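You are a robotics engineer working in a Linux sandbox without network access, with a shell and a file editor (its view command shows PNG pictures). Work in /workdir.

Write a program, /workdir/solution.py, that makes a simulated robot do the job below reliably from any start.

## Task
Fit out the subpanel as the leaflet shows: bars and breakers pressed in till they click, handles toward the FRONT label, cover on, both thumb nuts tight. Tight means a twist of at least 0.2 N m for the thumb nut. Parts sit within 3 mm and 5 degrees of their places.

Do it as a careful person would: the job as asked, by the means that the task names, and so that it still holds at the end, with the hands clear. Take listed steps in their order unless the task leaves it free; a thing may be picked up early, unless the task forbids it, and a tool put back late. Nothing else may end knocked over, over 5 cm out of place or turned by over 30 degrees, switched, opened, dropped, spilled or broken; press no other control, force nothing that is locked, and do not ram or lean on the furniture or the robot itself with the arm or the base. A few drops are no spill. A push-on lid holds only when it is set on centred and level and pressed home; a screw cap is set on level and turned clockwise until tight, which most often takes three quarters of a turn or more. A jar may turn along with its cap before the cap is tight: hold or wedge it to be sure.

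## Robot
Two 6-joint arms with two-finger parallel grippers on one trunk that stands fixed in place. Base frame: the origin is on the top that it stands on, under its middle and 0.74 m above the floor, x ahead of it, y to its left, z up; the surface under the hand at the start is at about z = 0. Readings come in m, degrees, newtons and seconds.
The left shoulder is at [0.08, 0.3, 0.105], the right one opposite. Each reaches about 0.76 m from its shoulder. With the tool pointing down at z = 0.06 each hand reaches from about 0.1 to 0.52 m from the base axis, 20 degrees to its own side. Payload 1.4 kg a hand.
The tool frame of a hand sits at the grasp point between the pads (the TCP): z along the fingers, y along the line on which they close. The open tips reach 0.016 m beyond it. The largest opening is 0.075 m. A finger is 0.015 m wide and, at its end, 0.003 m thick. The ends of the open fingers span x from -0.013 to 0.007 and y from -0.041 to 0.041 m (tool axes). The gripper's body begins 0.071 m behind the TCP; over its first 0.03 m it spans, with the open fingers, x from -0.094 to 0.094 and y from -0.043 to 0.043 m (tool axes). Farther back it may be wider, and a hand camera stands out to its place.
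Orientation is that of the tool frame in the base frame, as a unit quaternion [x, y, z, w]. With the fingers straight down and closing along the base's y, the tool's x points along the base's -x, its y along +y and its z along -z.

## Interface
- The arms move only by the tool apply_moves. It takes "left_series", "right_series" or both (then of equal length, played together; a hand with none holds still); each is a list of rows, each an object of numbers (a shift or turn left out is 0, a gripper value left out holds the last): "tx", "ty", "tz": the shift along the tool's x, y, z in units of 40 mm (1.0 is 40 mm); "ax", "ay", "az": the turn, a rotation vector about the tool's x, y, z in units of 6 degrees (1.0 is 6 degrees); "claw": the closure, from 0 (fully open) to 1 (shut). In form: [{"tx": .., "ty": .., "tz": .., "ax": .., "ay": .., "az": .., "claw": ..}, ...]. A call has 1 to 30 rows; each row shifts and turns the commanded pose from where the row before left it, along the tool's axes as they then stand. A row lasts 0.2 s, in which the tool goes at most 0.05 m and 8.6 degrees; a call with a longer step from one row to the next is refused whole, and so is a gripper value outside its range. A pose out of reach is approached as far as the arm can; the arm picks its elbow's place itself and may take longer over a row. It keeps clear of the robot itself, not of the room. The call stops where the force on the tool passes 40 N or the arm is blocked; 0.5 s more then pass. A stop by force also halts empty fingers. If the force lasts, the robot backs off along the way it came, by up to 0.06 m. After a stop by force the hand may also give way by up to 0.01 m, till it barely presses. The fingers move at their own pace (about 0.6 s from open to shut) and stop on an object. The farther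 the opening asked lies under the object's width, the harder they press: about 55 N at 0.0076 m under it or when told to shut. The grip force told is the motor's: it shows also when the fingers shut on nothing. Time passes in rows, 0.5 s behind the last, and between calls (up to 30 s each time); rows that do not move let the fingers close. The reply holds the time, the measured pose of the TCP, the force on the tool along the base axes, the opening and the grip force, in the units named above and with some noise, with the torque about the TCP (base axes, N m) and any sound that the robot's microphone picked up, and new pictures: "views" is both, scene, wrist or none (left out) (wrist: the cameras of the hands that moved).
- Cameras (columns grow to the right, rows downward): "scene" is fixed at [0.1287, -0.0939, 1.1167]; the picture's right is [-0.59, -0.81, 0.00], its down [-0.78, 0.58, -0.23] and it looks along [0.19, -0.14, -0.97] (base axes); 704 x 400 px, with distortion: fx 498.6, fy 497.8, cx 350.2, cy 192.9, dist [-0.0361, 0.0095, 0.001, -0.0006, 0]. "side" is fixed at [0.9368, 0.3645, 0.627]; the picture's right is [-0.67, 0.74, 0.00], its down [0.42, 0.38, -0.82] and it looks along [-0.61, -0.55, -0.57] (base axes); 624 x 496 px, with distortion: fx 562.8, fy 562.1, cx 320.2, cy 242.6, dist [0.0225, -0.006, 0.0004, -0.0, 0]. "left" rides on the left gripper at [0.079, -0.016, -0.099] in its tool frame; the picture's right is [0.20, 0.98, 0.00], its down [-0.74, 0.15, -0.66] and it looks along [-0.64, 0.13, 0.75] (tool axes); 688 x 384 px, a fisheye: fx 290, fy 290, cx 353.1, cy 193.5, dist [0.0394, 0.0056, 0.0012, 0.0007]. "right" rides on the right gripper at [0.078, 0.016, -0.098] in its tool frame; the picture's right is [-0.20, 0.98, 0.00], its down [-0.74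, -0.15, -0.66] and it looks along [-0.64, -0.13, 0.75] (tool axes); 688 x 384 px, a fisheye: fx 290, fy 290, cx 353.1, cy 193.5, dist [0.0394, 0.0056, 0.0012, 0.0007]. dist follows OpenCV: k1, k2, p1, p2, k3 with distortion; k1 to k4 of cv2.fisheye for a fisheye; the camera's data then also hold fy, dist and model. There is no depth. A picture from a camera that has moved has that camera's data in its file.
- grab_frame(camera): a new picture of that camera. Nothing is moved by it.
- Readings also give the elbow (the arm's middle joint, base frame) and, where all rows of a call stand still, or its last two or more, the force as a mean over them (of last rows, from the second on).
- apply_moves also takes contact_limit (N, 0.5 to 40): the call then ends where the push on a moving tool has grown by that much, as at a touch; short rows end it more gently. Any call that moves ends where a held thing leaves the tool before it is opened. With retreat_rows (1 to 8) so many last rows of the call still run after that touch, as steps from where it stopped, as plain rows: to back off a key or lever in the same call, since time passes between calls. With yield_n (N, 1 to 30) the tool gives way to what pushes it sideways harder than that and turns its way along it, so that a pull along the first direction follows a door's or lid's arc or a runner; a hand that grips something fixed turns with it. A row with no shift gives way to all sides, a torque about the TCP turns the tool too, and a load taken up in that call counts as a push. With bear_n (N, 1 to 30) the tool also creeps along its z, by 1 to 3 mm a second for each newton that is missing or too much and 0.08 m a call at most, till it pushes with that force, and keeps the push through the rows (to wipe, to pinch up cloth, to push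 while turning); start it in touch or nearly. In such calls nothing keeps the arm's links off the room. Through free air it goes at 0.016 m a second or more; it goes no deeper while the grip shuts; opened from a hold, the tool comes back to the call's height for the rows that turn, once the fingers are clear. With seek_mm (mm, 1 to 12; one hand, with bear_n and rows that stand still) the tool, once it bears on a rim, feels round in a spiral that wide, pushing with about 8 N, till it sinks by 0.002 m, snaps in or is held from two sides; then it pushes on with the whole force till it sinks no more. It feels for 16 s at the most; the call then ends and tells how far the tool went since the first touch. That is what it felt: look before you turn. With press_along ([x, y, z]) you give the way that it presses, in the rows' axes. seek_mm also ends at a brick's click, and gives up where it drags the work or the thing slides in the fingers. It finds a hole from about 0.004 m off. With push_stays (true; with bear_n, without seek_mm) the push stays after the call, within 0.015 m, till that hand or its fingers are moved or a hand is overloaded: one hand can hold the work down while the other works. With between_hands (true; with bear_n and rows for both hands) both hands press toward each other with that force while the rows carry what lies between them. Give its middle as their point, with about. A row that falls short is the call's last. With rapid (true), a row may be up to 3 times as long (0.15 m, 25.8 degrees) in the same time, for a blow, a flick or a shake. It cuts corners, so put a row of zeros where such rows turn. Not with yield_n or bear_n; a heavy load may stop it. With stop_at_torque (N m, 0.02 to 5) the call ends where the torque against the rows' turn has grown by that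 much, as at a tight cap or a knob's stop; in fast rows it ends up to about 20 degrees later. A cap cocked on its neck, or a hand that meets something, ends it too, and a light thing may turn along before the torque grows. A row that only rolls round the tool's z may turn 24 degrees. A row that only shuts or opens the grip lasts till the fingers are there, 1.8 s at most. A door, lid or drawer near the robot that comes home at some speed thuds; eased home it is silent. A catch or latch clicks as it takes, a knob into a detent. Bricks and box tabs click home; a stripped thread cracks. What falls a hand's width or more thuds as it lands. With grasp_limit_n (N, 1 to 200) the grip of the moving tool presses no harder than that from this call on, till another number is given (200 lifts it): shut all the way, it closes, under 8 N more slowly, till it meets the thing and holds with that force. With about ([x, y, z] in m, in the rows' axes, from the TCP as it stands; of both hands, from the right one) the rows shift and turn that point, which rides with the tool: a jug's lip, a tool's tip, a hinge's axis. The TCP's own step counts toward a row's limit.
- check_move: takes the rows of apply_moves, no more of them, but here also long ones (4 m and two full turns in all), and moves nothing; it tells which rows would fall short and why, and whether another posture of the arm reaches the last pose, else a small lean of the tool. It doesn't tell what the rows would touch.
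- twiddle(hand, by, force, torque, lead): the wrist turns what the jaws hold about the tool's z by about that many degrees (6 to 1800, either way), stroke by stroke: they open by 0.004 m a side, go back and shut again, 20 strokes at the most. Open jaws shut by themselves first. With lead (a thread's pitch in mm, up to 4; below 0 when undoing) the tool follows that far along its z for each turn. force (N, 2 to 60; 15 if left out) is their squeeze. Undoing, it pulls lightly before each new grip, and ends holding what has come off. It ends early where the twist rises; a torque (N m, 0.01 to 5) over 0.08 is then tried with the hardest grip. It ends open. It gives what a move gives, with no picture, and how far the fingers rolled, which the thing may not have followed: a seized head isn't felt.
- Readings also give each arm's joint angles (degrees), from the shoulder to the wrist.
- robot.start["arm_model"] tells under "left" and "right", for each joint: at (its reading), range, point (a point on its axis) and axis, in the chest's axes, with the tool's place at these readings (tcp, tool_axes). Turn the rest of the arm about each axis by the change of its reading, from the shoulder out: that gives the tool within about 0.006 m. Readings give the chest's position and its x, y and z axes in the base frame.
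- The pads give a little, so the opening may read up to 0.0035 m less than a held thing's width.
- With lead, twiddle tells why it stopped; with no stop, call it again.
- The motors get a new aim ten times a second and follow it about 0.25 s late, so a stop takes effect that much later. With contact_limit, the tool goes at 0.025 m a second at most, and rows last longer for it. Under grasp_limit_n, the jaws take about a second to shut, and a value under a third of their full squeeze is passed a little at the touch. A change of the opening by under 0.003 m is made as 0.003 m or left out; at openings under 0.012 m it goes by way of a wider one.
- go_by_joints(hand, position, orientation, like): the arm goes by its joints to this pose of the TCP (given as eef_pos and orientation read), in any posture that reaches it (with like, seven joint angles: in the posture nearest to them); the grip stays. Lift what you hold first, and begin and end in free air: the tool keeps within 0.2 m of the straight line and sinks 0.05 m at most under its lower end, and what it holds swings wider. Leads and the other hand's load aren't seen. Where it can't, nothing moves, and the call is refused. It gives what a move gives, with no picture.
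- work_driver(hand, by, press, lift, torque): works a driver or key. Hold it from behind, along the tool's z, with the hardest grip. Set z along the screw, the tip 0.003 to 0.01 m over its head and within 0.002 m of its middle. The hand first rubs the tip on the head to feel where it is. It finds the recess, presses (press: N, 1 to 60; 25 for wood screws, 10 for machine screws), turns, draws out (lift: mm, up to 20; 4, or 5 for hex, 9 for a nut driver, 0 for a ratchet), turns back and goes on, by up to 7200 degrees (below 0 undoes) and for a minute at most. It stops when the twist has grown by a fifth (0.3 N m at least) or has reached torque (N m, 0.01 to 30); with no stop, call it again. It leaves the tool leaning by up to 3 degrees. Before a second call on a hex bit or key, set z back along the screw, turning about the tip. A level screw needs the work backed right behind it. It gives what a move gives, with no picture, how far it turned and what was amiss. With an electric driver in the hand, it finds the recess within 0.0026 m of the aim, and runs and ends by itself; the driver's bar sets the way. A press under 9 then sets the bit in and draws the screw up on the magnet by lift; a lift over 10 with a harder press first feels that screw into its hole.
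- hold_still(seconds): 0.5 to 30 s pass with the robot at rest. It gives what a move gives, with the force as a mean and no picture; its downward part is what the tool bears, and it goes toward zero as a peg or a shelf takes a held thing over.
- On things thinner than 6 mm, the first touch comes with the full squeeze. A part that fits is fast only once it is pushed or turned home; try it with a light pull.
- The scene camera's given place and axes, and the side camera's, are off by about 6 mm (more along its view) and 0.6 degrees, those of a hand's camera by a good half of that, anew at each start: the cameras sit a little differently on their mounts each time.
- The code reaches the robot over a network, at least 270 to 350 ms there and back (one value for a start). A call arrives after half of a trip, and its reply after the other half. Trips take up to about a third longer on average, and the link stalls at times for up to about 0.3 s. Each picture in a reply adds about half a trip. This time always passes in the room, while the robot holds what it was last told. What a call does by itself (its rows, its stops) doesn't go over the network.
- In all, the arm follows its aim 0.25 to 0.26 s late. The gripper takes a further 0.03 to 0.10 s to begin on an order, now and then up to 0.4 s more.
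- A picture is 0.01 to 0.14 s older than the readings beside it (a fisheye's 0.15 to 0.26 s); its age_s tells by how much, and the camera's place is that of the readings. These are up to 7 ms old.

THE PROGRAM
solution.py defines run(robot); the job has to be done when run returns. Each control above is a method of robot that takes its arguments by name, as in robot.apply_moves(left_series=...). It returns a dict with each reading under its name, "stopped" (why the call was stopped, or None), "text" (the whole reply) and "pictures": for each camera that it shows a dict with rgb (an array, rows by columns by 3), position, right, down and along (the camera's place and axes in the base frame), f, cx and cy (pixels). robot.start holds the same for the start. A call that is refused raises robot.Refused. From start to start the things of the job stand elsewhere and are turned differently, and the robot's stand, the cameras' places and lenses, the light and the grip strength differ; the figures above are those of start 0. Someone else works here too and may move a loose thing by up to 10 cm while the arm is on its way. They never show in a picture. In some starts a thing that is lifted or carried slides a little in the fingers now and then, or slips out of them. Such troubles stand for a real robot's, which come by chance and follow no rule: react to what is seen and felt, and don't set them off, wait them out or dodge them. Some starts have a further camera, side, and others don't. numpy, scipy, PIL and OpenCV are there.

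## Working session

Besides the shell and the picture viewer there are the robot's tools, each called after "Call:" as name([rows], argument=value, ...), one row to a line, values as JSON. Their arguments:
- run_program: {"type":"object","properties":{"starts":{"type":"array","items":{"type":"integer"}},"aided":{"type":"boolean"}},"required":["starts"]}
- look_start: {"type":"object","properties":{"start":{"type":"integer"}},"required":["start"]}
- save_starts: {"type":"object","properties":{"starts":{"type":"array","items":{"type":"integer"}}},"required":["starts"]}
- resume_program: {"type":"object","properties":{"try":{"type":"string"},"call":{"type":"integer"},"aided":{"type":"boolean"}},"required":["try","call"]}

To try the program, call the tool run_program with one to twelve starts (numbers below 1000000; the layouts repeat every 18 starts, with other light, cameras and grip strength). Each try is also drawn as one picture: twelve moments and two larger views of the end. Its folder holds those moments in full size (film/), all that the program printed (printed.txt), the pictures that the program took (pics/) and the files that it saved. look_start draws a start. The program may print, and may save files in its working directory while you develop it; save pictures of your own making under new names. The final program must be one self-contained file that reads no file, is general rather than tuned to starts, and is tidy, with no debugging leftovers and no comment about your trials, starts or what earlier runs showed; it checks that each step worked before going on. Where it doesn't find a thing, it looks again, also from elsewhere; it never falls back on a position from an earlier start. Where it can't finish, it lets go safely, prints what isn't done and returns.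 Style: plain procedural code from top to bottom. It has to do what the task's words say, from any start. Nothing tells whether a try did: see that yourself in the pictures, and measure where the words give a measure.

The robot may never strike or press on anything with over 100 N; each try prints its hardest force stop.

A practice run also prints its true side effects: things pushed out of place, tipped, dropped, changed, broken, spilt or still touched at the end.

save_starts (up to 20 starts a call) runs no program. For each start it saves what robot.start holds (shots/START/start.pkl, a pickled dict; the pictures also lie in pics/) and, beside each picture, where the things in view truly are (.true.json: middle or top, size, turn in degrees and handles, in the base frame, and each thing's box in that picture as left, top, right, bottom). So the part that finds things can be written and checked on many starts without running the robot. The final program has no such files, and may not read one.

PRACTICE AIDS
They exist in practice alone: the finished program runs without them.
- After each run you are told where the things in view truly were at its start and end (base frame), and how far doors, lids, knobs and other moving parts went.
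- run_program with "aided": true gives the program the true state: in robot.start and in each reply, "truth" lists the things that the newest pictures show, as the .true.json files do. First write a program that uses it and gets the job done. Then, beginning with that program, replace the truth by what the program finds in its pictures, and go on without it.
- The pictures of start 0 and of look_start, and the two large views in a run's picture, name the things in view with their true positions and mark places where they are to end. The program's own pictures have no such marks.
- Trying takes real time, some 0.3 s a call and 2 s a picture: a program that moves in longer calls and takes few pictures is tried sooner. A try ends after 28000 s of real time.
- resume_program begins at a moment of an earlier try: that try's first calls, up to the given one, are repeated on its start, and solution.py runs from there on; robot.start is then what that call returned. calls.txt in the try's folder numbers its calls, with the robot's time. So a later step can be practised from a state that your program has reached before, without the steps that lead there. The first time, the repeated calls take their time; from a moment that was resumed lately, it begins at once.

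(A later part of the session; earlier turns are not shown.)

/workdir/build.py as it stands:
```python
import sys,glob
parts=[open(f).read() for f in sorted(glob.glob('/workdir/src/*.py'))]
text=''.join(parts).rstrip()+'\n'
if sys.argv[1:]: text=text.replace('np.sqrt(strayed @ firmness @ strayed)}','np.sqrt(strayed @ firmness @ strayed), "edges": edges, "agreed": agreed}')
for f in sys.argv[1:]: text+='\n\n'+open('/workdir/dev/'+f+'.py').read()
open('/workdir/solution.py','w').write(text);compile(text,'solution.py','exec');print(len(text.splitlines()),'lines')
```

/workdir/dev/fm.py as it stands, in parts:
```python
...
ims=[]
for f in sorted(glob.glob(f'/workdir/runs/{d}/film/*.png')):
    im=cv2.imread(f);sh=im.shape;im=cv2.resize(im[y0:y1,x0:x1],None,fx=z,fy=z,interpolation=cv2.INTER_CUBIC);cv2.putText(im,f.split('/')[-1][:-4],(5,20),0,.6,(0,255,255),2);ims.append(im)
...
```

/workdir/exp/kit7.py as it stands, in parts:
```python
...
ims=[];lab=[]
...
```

View /workdir/runs/047_start118/film.png

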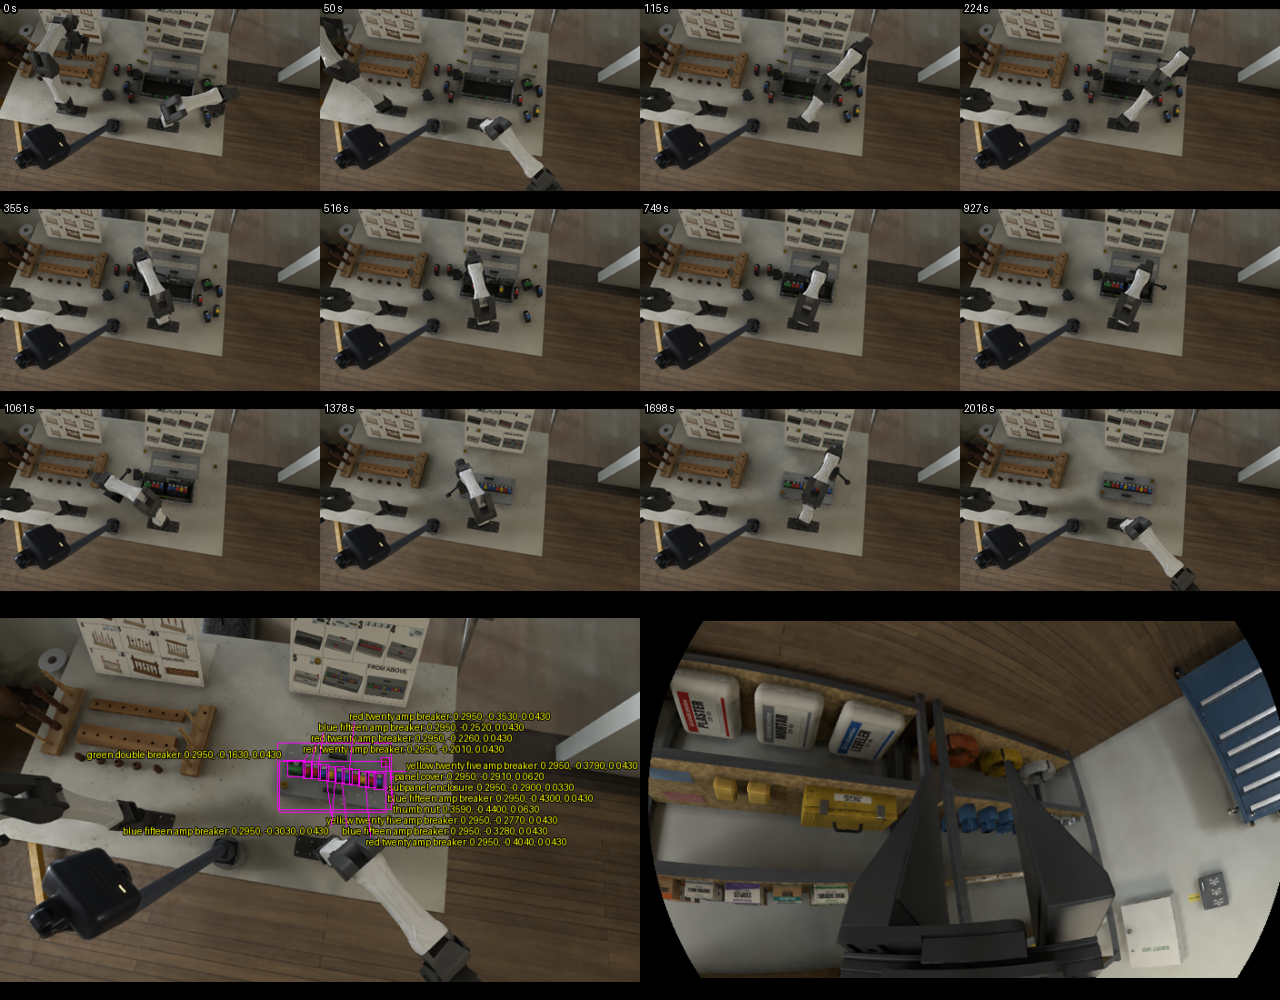

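```bash
cd /workdir; cat > dev/ends.py <<'E'
import sys,glob,json,cv2,numpy as np
run=sys.argv[1];ims=[]
for d in sorted(glob.glob(f'/workdir/runs/{run}_start*')):
    im=cv2.imread(sorted(glob.glob(d+'/film/*.png'))[-1])
    hsv=cv2.cvtColor(cv2.GaussianBlur(im,(0,0),1),cv2.COLOR_BGR2HSV).astype(int)
    h,s,v=hsv[...,0],hsv[...,1],hsv[...,2]
    red=(((h<6)|(h>172))&(s>130)&(v>40)).astype(np.float32);blue=((h>98)&(h<122)&(s>130)&(v>35)).astype(np.float32)
    m=np.minimum(cv2.GaussianBlur(red,(0,0),14),cv2.GaussianBlur(blue,(0,0),14));y,x=np.unravel_index(m.argmax(),m.shape)
    p=cv2.copyMakeBorder(im,100,100,100,100,0)[y+100-62:y+100+62,x+100-100:x+100+100]
    p=cv2.resize((255*(p/255.)**.7).astype(np.uint8),None,fx=2.4,fy=2.4,interpolation=cv2.INTER_CUBIC)
    cv2.putText(p,d.split('start')[1],(4,18),0,.6,(0,255,255),2);ims.append(p)
while len(ims)%3: ims.append(ims[0]*0)
cv2.imwrite('/workdir/v/ends.png',np.vstack([np.hstack(ims[i:i+3]) for i in range(0,len(ims),3)]))
E
python dev/ends.py 047; cat dev/lint.py; grep -h "PRINT\|>>.*stopped\|body" runs/047_start*/trace.txt | sed 's/^\[[0-9]*\]//' | cut -c1-110 | sort | uniq -c | sort -rn | head -20
```

```text
import ast,re,collections
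src=open('/workdir/solution.py').read();T=ast.parse(src)
names=collections.Counter(n.id for n in ast.walk(T) if isinstance(n,ast.Name) and isinstance(n.ctx,ast.Load))
for n in T.body:
    if isinstance(n,ast.FunctionDef):
        if not names[n.name] and n.name!='run': print('unused def',n.name)
        used={m.id for m in ast.walk(n) if isinstance(m,ast.Name) and isinstance(m.ctx,ast.Load)}
        for a in n.args.args:
            if a.arg not in used: print('unused arg',n.name,a.arg)
        for m in ast.walk(n):
            if isinstance(m,ast.Name) and isinstance(m.ctx,ast.Store) and m.id not in used and m.id!='_': print('unused local',n.name,m.id)
        top={x.name for x in T.body if isinstance(x,ast.FunctionDef)}
        sh={m.id for m in ast.walk(n) if isinstance(m,ast.Name) and isinstance(m.ctx,ast.Store)}|{a.arg for a in n.args.args}
        if sh&top: print('shadows',n.name,sh&top)
    if isinstance(n,ast.Assign):
        for m in ast.walk(n):
            if isinstance(m,ast.Name) and isinstance(m.ctx,ast.Store) and not names[m.id]: print('unused const',m.id)
keys=collections.Counter(re.findall(r'"([a-z _]+)"',src));print('keys once',[k for k,v in keys.items() if v==1 and len(k)<14])
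L=src.splitlines()
for i,l in enumerate(L):
    if l.startswith('# -----') and (L[i-1] or L[i-2] or not L[i-3]) : print('spacing',i+1,l[-30:])
      8  PRINT The subpanel is fitted out.
      6    >> stopped in row 3 (right hand): the torque grew by the amount asked; the commanded pose is now the measur
      3  PRINT Setback: a part has slipped out of the fingers
      2    >> stopped in row 5 (left hand): the held thing left the tool; the commanded pose is now the measured one
      2    >> stopped in row 26 (right hand): the torque grew by the amount asked; the commanded pose is now the measu
      1  PRINT Setback: the blue part is not seen where it should be
      1  PRINT Setback: the blue breaker does not go onto its blade
      1    >> stopped in row 6 (right hand): the held thing left the tool; the commanded pose is now the measured one
      1    >> stopped in row 5 (right hand): the torque grew by the amount asked; the commanded pose is now the measur
      1    >> stopped in row 4 (right hand): the torque grew by the amount asked; the commanded pose is now the measur
      1    >> stopped in row 3 (left hand): the torque grew by the amount asked; the commanded pose is now the measure
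      1    >> stopped in row 27 (right hand): the torque grew by the amount asked; the commanded pose is now the measu
      1    >> stopped in row 26 (left hand): the torque grew by the amount asked; the commanded pose is now the measur
      1    >> stopped in row 25 (left hand): the torque grew by the amount asked; the commanded pose is now the measur
      1    >> stopped in row 24 (right hand): the torque grew by the amount asked; the commanded pose is now the measu
      1    >> stopped in row 15 (right hand): the torque grew by the amount asked; the commanded pose is now the measu
      1    >> stopped in row 14 (left hand): the torque grew by the amount asked; the commanded pose is now the measur
      1    >> stopped in row 13 (left hand): the torque grew by the amount asked; the commanded pose is now the measur
      1    >> stopped in row 11 (right hand): the torque grew by the amount asked; the commanded pose is now the measu
      1    >> stopped in row 10 (right hand): the torque grew by the amount asked; the commanded pose is now the measu
```

View /workdir/v/ends.png

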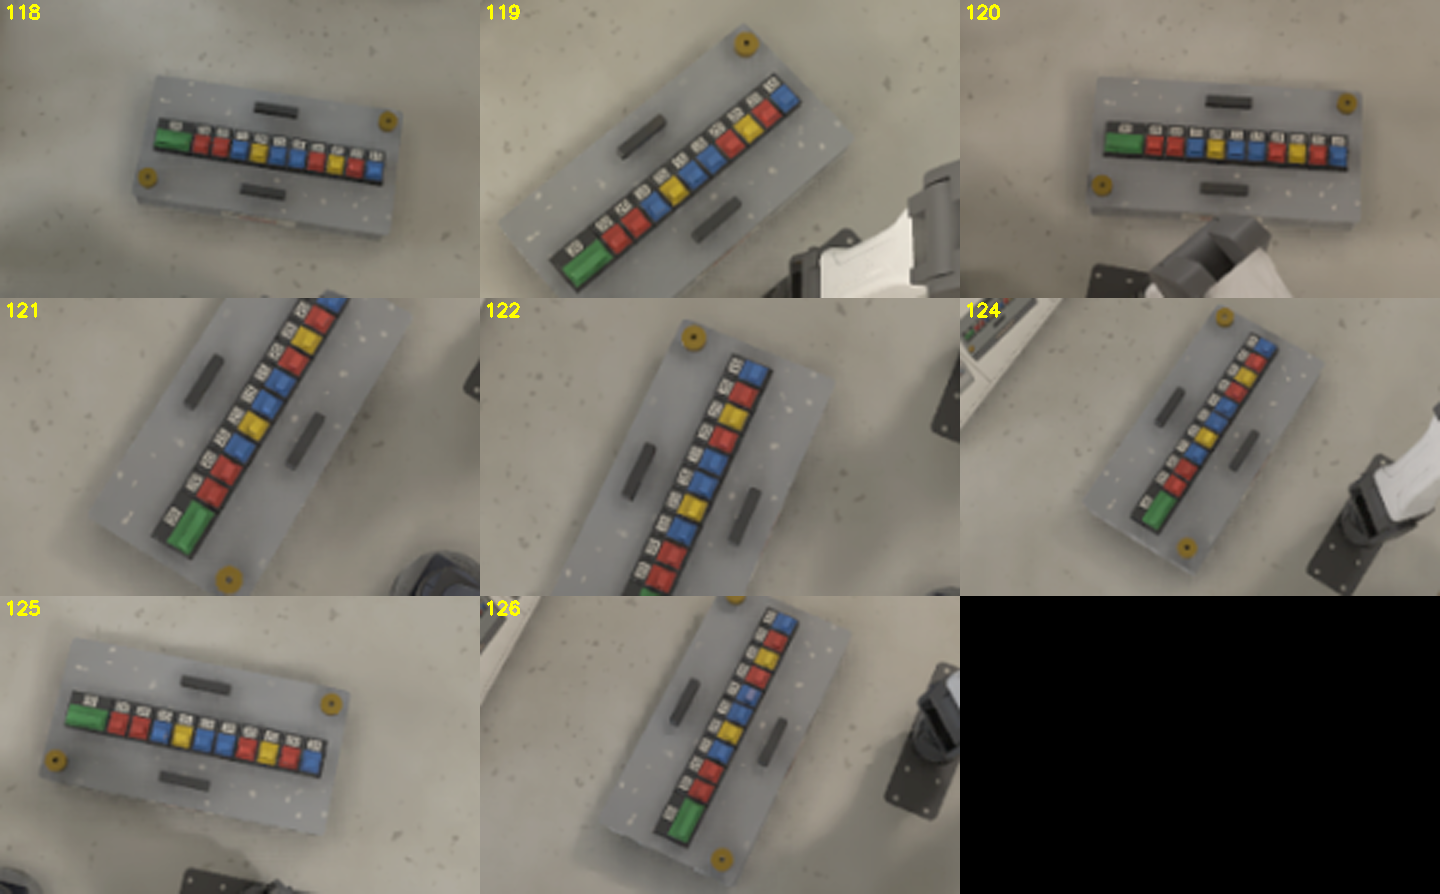

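```bash
cd /workdir; sed -i 's/p=cv2.copyMakeBorder(im,100,100,100,100,0)\[y+100-62:y+100+62,x+100-100:x+100+100\]/p=cv2.copyMakeBorder(im,150,150,150,150,0)[y+150-112:y+150+112,x+150-125:x+150+125]/; s/fx=2.4,fy=2.4/fx=1.5,fy=1.5/; s/len(ims)%3/len(ims)%4/; s/ims\[i:i+3\]) for i in range(0,len(ims),3)/ims[i:i+4]) for i in range(0,len(ims),4)/' dev/ends.py; python dev/ends.py 047; python build.py; python dev/lint.py; awk 'length>120{print FILENAME": "FNR}' solution.py; grep -n "open(\|pickle\|truth\|imread\|import\|print(" solution.py; cat src/10_geometry.py src/50_room.py src/60_grasps.py
```

```text
2689 lines
shadows makeshifts {'changes'}
keys once ['left', '_eef_pos', '_orientation', 'position', 'down', 'along', '_width', 'dist', ' ', 'pop', 'tx', 'ty', 'tz', 'ax', 'ay', 'az', 'claw', '_series', 'told', 'wrist', 'breaker', '_wrist_torque']
spacing 16 ------------------------ poses
8:import itertools
9:import re
11:import cv2
12:import numpy as np
13:from scipy.spatial import ConvexHull
14:from scipy.spatial.transform import Rotation
2663:        print("Setback:", trouble)
2689:    print("Not done: " + ", ".join(undone) if undone else "The subpanel is fitted out.")
"""Fit out the subpanel: two bars, eleven breakers, the cover and two thumb nuts.

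Every part has a small solid model. Fitting its edges to the pictures feeds one Kalman filter that
holds the places of the parts together with the errors of the arms and the cameras. Each part is
then fetched, looked at again in the fingers over its seat, pushed home and checked.
Lengths are in metres and angles in degrees; only the shapes are written in millimetres.
"""
import itertools
import re

import cv2
import numpy as np
from scipy.spatial import ConvexHull
from scipy.spatial.transform import Rotation

# ---------------------------------------------------------------- poses

X, Y, Z = 0, 1, 2
inv = np.linalg.inv
norm = np.linalg.norm


def shift(x=0.0, y=0.0, z=0.0):
    """Pose, or stack of poses, of a pure translation."""
    place = np.stack(np.broadcast_arrays(x, y, z), -1)
    pose = np.tile(np.eye(4), place.shape[:-1] + (1, 1))
    pose[..., :3, 3] = place
    return pose


def spin(axis, degrees):
    """Pose, or stack of poses, of a pure turn about a coordinate axis."""
    angle = np.radians(degrees)
    pose = np.tile(np.eye(4), np.shape(angle) + (1, 1))
    i, j = (axis + 1) % 3, (axis + 2) % 3
    pose[..., i, i] = pose[..., j, j] = np.cos(angle)
    pose[..., j, i] = np.sin(angle)
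    pose[..., i, j] = -np.sin(angle)
    return pose


def from_twist(twist):
    """Pose from a shift followed by a rotation vector in radians."""
    pose = np.eye(4)
    pose[:3, :3] = cv2.Rodrigues(np.array(twist[3:], float))[0]
    pose[:3, 3] = twist[:3]
    return pose


def to_twist(pose):
    return np.r_[pose[:3, 3], Rotation.from_matrix(pose[:3, :3]).as_rotvec()]


def adjoint(pose):
    """Matrix that carries a twist from the pose's own frame to the frame it is given in."""
    matrix = np.zeros((6, 6))
    matrix[:3, :3] = matrix[3:, 3:] = pose[:3, :3]
    matrix[:3, 3:] = np.cross(pose[:3, 3], pose[:3, :3].T).T
    return matrix


def transform(pose, points):
    return np.asarray(points) @ np.swapaxes(pose[..., :3, :3], -1, -2) + (
        pose[..., None, :3, 3] if pose.ndim > 2 else pose[:3, 3])


def apart(a, b):
    """Distance and angle between two poses."""
    twist = to_twist(inv(a) @ b)
    return norm(twist[:3]), np.degrees(norm(twist[3:]))


def spread(*sigmas):
    """Covariance of a twist from three lengths in millimetres and three angles in degrees."""
    return np.diag(np.r_[np.array(sigmas[:3]) / 1000, np.radians(sigmas[3:])] ** 2)


# ---------------------------------------------------------------- kinematics

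SIDE = {"left": 1.0, "right": -1.0}
DOWN = spin(Y, 180)
JOINT_AXES = (Z, Y, Y, Y, X, Z)
JOINT_LOW = np.array([-140.0, -88.0, 2.0, -88.0, -88.0, -118.0])
JOINT_HIGH = np.array([140.0, 118.0, 175.0, 88.0, 88.0, 118.0])
STIFFNESS = np.radians([80.0, 80.0, 80.0, 10.0, 10.0, 10.0])  # N m per degree
STICTION = np.array([0.1, 0.45, 0.4, 0.2, 0.15, 0.17])
UPPER_ARM, FOREARM, WRIST_LINK = 0.264, (0.245, 0.0, 0.06), 0.074
WRIST_TO_TCP = (0.044, 0.0, 0.1663)


def shoulder(hand):
    return np.array([0.06, 0.3 * SIDE[hand], 0.105])


def reach_to(places):
    """How far places on the table are from the nearer shoulder."""
    return np.min([norm(places - shoulder(hand)[:2], axis=-1) for hand in SIDE], 0)


def links(hand, joints):
    """Poses of the six links and of the tool for one or many sets of joint angles."""
    q = np.moveaxis(np.asarray(joints, float), -1, 0)
    steps = [shift(*shoulder(hand)) @ spin(Z, q[0]), shift(0.02) @ spin(Y, q[1]),
             shift(z=UPPER_ARM) @ spin(Y, q[2] - 90), shift(*FOREARM) @ spin(Y, q[3] - 90),
             shift(z=-WRIST_LINK) @ spin(X, q[4]), DOWN @ spin(Z, q[5]), shift(*WRIST_TO_TCP)]
    return list(itertools.accumulate(steps, np.matmul))


def forward(hand, joints):
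    return links(hand, joints)[-1]


def inverse(hand, pose):
    """Joint angles for one or many tool poses; not a number where the arm is too short."""
    wrist = pose[..., :3, 3] - pose[..., :3, :3] @ WRIST_TO_TCP - shoulder(hand)
    yaw = np.degrees(np.arctan2(wrist[..., 1], wrist[..., 0]))
    local = spin(Z, -yaw) @ pose
    lean = np.degrees(np.arcsin(np.clip(local[..., 1, 2], -1, 1)))
    pitch = np.arctan2(-local[..., 0, 2], -local[..., 2, 2])
    rest = DOWN @ spin(X, -lean) @ spin(Y, -np.degrees(pitch)) @ local
    roll = np.degrees(np.arctan2(rest[..., 1, 0], rest[..., 0, 0]))
    out = np.hypot(wrist[..., 0], wrist[..., 1]) - 0.02 + WRIST_LINK * np.sin(pitch)
    up = wrist[..., 2] + WRIST_LINK * np.cos(pitch)
    a, b = UPPER_ARM, norm(FOREARM)
    cosine = (out ** 2 + up ** 2 - a * a - b * b) / (2 * a * b)
    bend = np.arccos(np.where(np.abs(cosine) <= 1, cosine, np.nan))
    tilt = np.degrees(np.arctan2(out, up) - np.arctan2(b * np.sin(bend), a + b * np.cos(bend)))
    elbow = np.degrees(bend + np.arctan2(FOREARM[2], FOREARM[0]))
    return np.stack([yaw, tilt, elbow, np.degrees(pitch) + 180 - tilt - elbow, lean, roll], -1)


def room_in_joints(joints):
    """Degrees left to the nearest joint limit or to the stretched elbow; negative out of reach."""
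    room = np.minimum(joints - JOINT_LOW, JOINT_HIGH - joints).min(-1)
    return np.nan_to_num(np.minimum(room, (joints[..., 2] - 22) / 2), nan=-90.0)


def joint_twists(chain):
    """The base-frame twist of each joint for one radian, as columns."""
    return np.array([adjoint(link)[:, 3 + axis] for link, axis in zip(chain, JOINT_AXES)]).T


def jacobian(hand, joints):
    """Shift of the TCP and turn of the tool along the base axes for one radian of each joint."""
    chain = links(hand, joints)
    return adjoint(shift(*-chain[-1][:3, 3])) @ joint_twists(chain)


def gravity_torques(chain):
    """Rough torque of the arm's own weight about each joint."""
    at = [link[:3, 3] for link in chain]
    masses = [(1.2, (at[1] + at[2]) / 2, 2), (1.0, (at[2] + at[3]) / 2, 3), (0.7, at[4], 4),
              (0.8, transform(chain[-1], (-0.03, 0.0, -0.1)), 6)]
    twists = joint_twists(chain)
    return sum((np.arange(6) < borne_by) * (-9.8 * mass * np.array([0, 0, 1, y, -x, 0]) @ twists)
               for mass, (x, y, _), borne_by in masses)


# ---------------------------------------------------------------- room to move in

CELL = 0.002
MAP_CORNER = np.array([-0.3, -0.9])
MAP_SIZE = (560, 860)
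room = {"fixed": np.zeros(MAP_SIZE, np.float32), "depth in clutter": np.zeros(MAP_SIZE, np.float32),
        "calibrated": False, "surveyed": False,
        "complete view": None,  # the scene camera's last view in which nothing was missing
        "ground": [],  # places where things have been seen to stand
        "shunned": [],  # places where setting a part down has failed
        "in vain": [],  # places where a look found nothing
        "searched": [],  # places that have been looked at from all sides
        "refuted": []}  # kinds and places of finds that a closer look did not bear out


def cells(points):
    """Map indices under points."""
    index = np.rint(np.nan_to_num((points[..., :2] - MAP_CORNER) / CELL)).astype(int)
    return np.clip(index[..., 0], 0, MAP_SIZE[0] - 1), np.clip(index[..., 1], 0, MAP_SIZE[1] - 1)


def draw_blocks(blocks):
    """Height map of convex blocks, each given by its corners."""
    heights = np.zeros(MAP_SIZE, np.float32)
    for corners in sorted(blocks, key=lambda c: c[:, Z].max()):
        footprint = cv2.convexHull(np.rint((corners[:, :2] - MAP_CORNER)[:, ::-1] / CELL * 16).astype(np.int32))
        cv2.fillConvexPoly(heights, footprint, float(corners[:, Z].max()), shift=4)
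    return heights


def pillar(place, radius, height):
    """The corners of a round block."""
    return np.c_[circle(radius, 12) + place, np.full(12, height)]


def widen(heights, radius):
    size = 2 * round(radius / CELL) + 1
    return cv2.dilate(heights, cv2.getStructuringElement(cv2.MORPH_ELLIPSE, (size, size)))


def map_things(without=None):
    """The heights of the known things."""
    blocks = []
    for thing in things:
        if thing is not without and not thing["lost"] and not is_held(thing):
            pose = where(thing)
            blocks += [transform(pose, s["points"]) for s in thing["shape"]["solids"]]
    return draw_blocks(blocks)


def height_map(without=None):
    """The heights of all that stands on the table."""
    return np.maximum(room["fixed"], map_things(without))


def is_held(thing):
    return any(arm["holds"] is thing for arm in arms.values())


def hand_points(hand, width):
    """Points, in the tool frame, on the fingers, the gripper's body, its motor and its camera."""
    depths = [section[0] for section in FINGER_SECTIONS]
    points = []
    for z in (15.9, 10, 3, -4, -11, -18, -25, -32, -39, -45):
        x0, x1, y0, y1 = (np.interp(-z, np.negative(depths), [section[i][j] for section in FINGER_SECTIONS])
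                          for i in (1, 2) for j in (0, 1))
        rim = [(x, y1) for x in np.linspace(x0, x1, int((x1 - x0) / 18) + 2)] + [(x0, y0)] * (z < -20)
        points += [(x, s * (500 * width + y), z) for x, y in rim for s in (-1, 1)]
    points += [(x, s * (500 * width + y), -51)
               for x in (-96, -87, -78, -69, -45, -20, 7) for y in (3, 13, 24) for s in (-1, 1)]
    points += itertools.product((-94, -41, 12), np.linspace(-45, 45, 7), (-71,))
    points += itertools.product((-94, -60), (-45, 0, 45), (-101,))
    points += [(a - 44, b, z) for a, b in circle(38, 8) for z in (-130, -165, -200)]
    points += itertools.product((66, 98), -16 * SIDE[hand] + np.array([-15, 15]), (-88, -122))
    points += [(x, -10 * SIDE[hand], -104) for x in (15, 40)]
    return np.array(points) / 1000


def part_points(shape):
    """Points spread along a shape's longer edges."""
    points = []
    for a, b in shape["edges"]:
        if norm(b - a) > 0.008:
            points += list(np.linspace(a, b, int(norm(b - a) / 0.02) + 2))
    return np.array(points)[np.unique(np.round(np.array(points) / 0.008), axis=0, return_index=True)[1]]


def load_points(arm, width):
    """Points, in the tool frame, on a hand and on what it holds."""
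    part = arm["holds"]
    held = transform(part["pose"], part_points(part["shape"])) if part else np.zeros((0, 3))
    return np.r_[hand_points(arm["hand"], width), held]


def headroom(heights, poses, points):
    """For each pose, the least height of the points over what is under them."""
    placed = transform(poses, points)
    return (placed[..., Z] - heights[cells(placed)]).min(-1)


def arm_headroom(arm, joints, heights):
    """The same for the arm, from its shoulder to its wrist."""
    chain = links(arm["hand"], joints)
    spine = np.concatenate([np.linspace(chain[k][..., :3, 3], chain[k + 1][..., :3, 3], count)
                            for k, count in ((1, 5), (2, 7), (3, 2))])
    placed = np.concatenate([spine + side * chain[0][..., :3, Y] for side in (-0.025, 0.025)])
    outside = norm(placed[..., :2] - shoulder(arm["hand"])[:2], axis=-1) > 0.12
    return np.where(outside, placed[..., Z] - 0.04 - heights[cells(placed)], 1.0).min(0)


def self_clearance(arm, joints, points):
    """How much farther the hand's points are from the upper arm and the shoulder than the robot demands."""
    chain = links(arm["hand"], joints)
    x, y, z = np.moveaxis(transform(inv(chain[1]) @ chain[-1], points), -1, 0)
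    along = np.clip(z, 0, UPPER_ARM)
    return (np.sqrt(x * x + y * y + (z - along) ** 2) - 0.058 + 0.2 * np.minimum(along, 0.1)).min(-1)


def raised(arm, pose, rise):
    """Joint readings with the tool so much higher, leaning outward only as far as it must; None if it can't be.

    The higher the tool is, the more its roll may fall short where that would reach its limit.
    """
    outward = pose[:2, 3] - shoulder(arm["hand"])[:2]
    heading = spin(Z, np.degrees(np.arctan2(outward[1], outward[0])))
    leans = heading @ spin(Y, -np.arange(0.0, min(60, 1 + 900 * rise), 1.5)) @ inv(heading)
    joints = joints_for(arm, shift(*pose[:3, 3] + (0, 0, rise)) @ leans @ shift(*-pose[:3, 3]) @ pose)
    excess = np.clip(np.abs(joints[:, 5]) - JOINT_HIGH[5] + 2, 0, min(400 * rise, 20))
    joints[:, 5] -= np.sign(joints[:, 5]) * excess
    fine = np.flatnonzero(room_in_joints(joints) > (1.5 if rise else -2))
    return joints[fine[0]] if len(fine) else None


def between(start, end, step=0.015, turn=4.0):
    """Poses along the straight way from one pose to another, without the first."""
    distance, angle = apart(start, end)
    twist = to_twist(inv(start) @ end)
    count = int(max(distance / step, angle / turn)) + 1
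    return np.array([start @ from_twist(twist * k / count) for k in range(1, count + 1)])


def swing(start, end):
    """Joint readings along the straight way between two of them."""
    return np.linspace(start, end, int((np.abs(end - start) / (2, 2, 2, 4, 4, 6)).max()) + 2)


def room_along(arm, way, heights, points):
    """The least room that the arm and its load have on a way."""
    return min(headroom(heights, tool_at(arm, way), points).min(), arm_headroom(arm, way, heights).min(),
               0.015 + self_clearance(arm, way, points).min())


def column(arm, pose, rise):
    """Joint readings for the tool ever higher over a pose, from this rise on, as far as the joints allow."""
    steps = (raised(arm, pose, height) for height in np.arange(rise, 0.36, 0.015))
    return list(itertools.takewhile(lambda joints: joints is not None, steps))


def level_way(arm, up, down, heights, points):
    """A way up one column, straight across and down the other, as low as is safe; with the room on it."""
    levels = [tool_at(arm, np.array(steps))[:, Z, 3] for steps in (up, down)]
    best, best_room = None, -np.inf
    for level in np.arange(min(levels[0][0], levels[1][0]), 0.4, 0.015):
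        i, j = (np.abs(steps - level).argmin() for steps in levels)
        across = swing(up[i], down[j])
        spare = room_along(arm, across, heights, points)
        if spare > best_room:
            best, best_room = [*up[:i], *across, *down[:j][::-1]], spare
        if best_room > 0.02:
            break
    return best, best_room


def detour(arm, up, down, heights, points):
    """The same by way of a posture aside, for where something tall is in the way."""
    middle = (up[0] + down[0]) / 2
    middle[1:5] = 5, 90, 55, 0
    asides = middle + np.random.default_rng(0).uniform(-1, 1, (100, 6)) * (35, 30, 35, 30, 25, 40)
    best, best_room = None, -np.inf
    for aside in asides[(room_in_joints(asides) > 3) & (tool_at(arm, asides)[:, Z, 3] < 0.35)]:
        if best_room < min(0.02, room_along(arm, aside[None], heights, points)):
            rooms = [[min(room_along(arm, swing(joints, aside), heights, points), 0.021) for joints in steps[::2]]
                     for steps in (up, down)]
            i, j = (2 * np.argmax(spares) for spares in rooms)
            if min(map(max, rooms)) > best_room:
                best = [*up[:i], *swing(up[i], aside), *swing(aside, down[j]), *down[:j][::-1]]
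                best_room = min(map(max, rooms))
    return best, best_room


def find_way(arm, goal, rise=0.0):
    """Joint readings that take the tool up, across and down to so much above a goal; None if no way is clear."""
    up, down = column(arm, where(arm), 0.0), column(arm, goal, rise)
    heights, points = height_map(), load_points(arm, arm["width"])
    for margin, planner in itertools.product((0.016, 0.006), (level_way, detour)) if up and down else ():
        way, spare = planner(arm, up, down, widen(heights, margin), points)
        if spare > 0.004:
            return np.array(way[1:])
    return None


# ---------------------------------------------------------------- grasps and seats

FINGERTIP = 0.0156
BARS = ("brass", "silver")


def depths_inside(shape, points):
    """How deep each point lies in a shape; negative outside."""
    return np.max([-(points @ s["planes"][:, :3].T + s["planes"][:, 3]).max(-1) for s in shape["solids"]], 0)


def grasps_about(kind, pinch, width, tilts, depths, final=-1):
    """Grasps that close along the y axis of a frame in the part, tilted about it, each as deep as it may go.

    Those tilted by no more than final will do to set the part into its seat.
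    """
    grasps, opening = [], min(width + 0.017, 0.075)
    fingers = hand_points("right", opening)
    for tilt, flip in itertools.product(tilts, (0, 180)):
        for depth in depths if abs(tilt) < 20 or kind in PAINT else depths[-1:]:
            pose = pinch @ spin(Y, tilt) @ spin(Z, flip) @ DOWN @ shift(z=depth / 1000 - FINGERTIP)
            if depths_inside(SHAPES[kind], transform(pose, fingers)).max() < -0.0019:
                grasps.append({"pose": pose, "width": width, "opening": opening, "final": abs(tilt) <= final,
                               "steep": abs(tilt) > 15})
                break
    return grasps


def grasps_for(kind):
    steep = [s * t for s in (-1, 1) for t in (10, 20, 30, 36, 42, 48, 55)]
    if kind in PAINT:
        width = 2 * SHAPES[kind]["points"][:, X].max()
        nose = grasps_about(kind, shift(z=0.0505), 0.044, [0, *steep, -70, 70, -90, 90], (8, 7, 6, 5, 4), 0)
        for grasp in nose[:2]:  # higher and off the middle, so that the fingers' flare clears the next breaker
            grasp["pose"] = grasp["pose"] @ shift(0.0035, 0, -0.0015)
        flanks = grasps_about(kind, shift(z=0.03) @ spin(Z, 90), width, range(-180, 180, 45), (6,))
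        for s, (y, height) in itertools.product((-1, 1), ((0.014, 0.056), (0.0315, 0.04), (-0.0315, 0.04))):
            pinch = shift(s * (width / 2 - 0.0118), y, height / 2) @ spin(X, 90) @ spin(Y, s * 90)
            flanks += grasps_about(kind, pinch, height, (0, -25, 25), (5,))
        return nose + flanks
    if kind == "nut":
        return (grasps_about(kind, shift(z=0.01), 0.025, (0, -12, 12, -24, 24, -48, 48, -90, 90), (5, 3), 0)
                + grasps_about(kind, shift(z=0.01), 0.025, (-138, 138, 180), (0,)))
    if kind == "cover":
        return [grasp for y in (-0.0585, 0.0585)
                for grasp in grasps_about(kind, shift(0, y, 0.011), 0.012, (0,), (5,), 0)]
    return (grasps_about(kind, shift(z=0.009), 0.01, [0, *steep, -140, 140, 180], (4, 2), 30)
            + grasps_about(kind, shift(0.0055, 0, 0.0082) @ spin(X, 90), 0.0165,
                           [side + t for side in (0, 180) for t in (0, *steep)], (3, 0)))


def list_seats():
    """Where each part belongs in the enclosure, in the order of the leaflet's steps."""
    places = [("brass", 0, shift(-0.03, -0.062, 0.0302)), ("silver", 0, shift(0.03, 0.062, 0.0302))]
    slots = 0
    for colour in BREAKER_ROW:
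        wide = 2 if colour == "green" else 1
        places.append((colour, 1, shift((slots + wide / 2 - 6) * SLOT_PITCH / 1000, 0, 0.01)))
        slots += wide
    places += [("cover", 2, shift(z=0.052)), *(("nut", 3, shift(s * 0.15, s * 0.064, 0.055)) for s in (-1, 1))]
    return [{"kind": kind, "step": step, "pose": pose, "part": None, "done": False, "failures": []}
            for kind, step, pose in places]


GRASPS = {kind: [{**grasp, "number": number} for number, grasp in enumerate(grasps_for(kind))]
          for kind in SHAPES if kind != "enclosure"}
```

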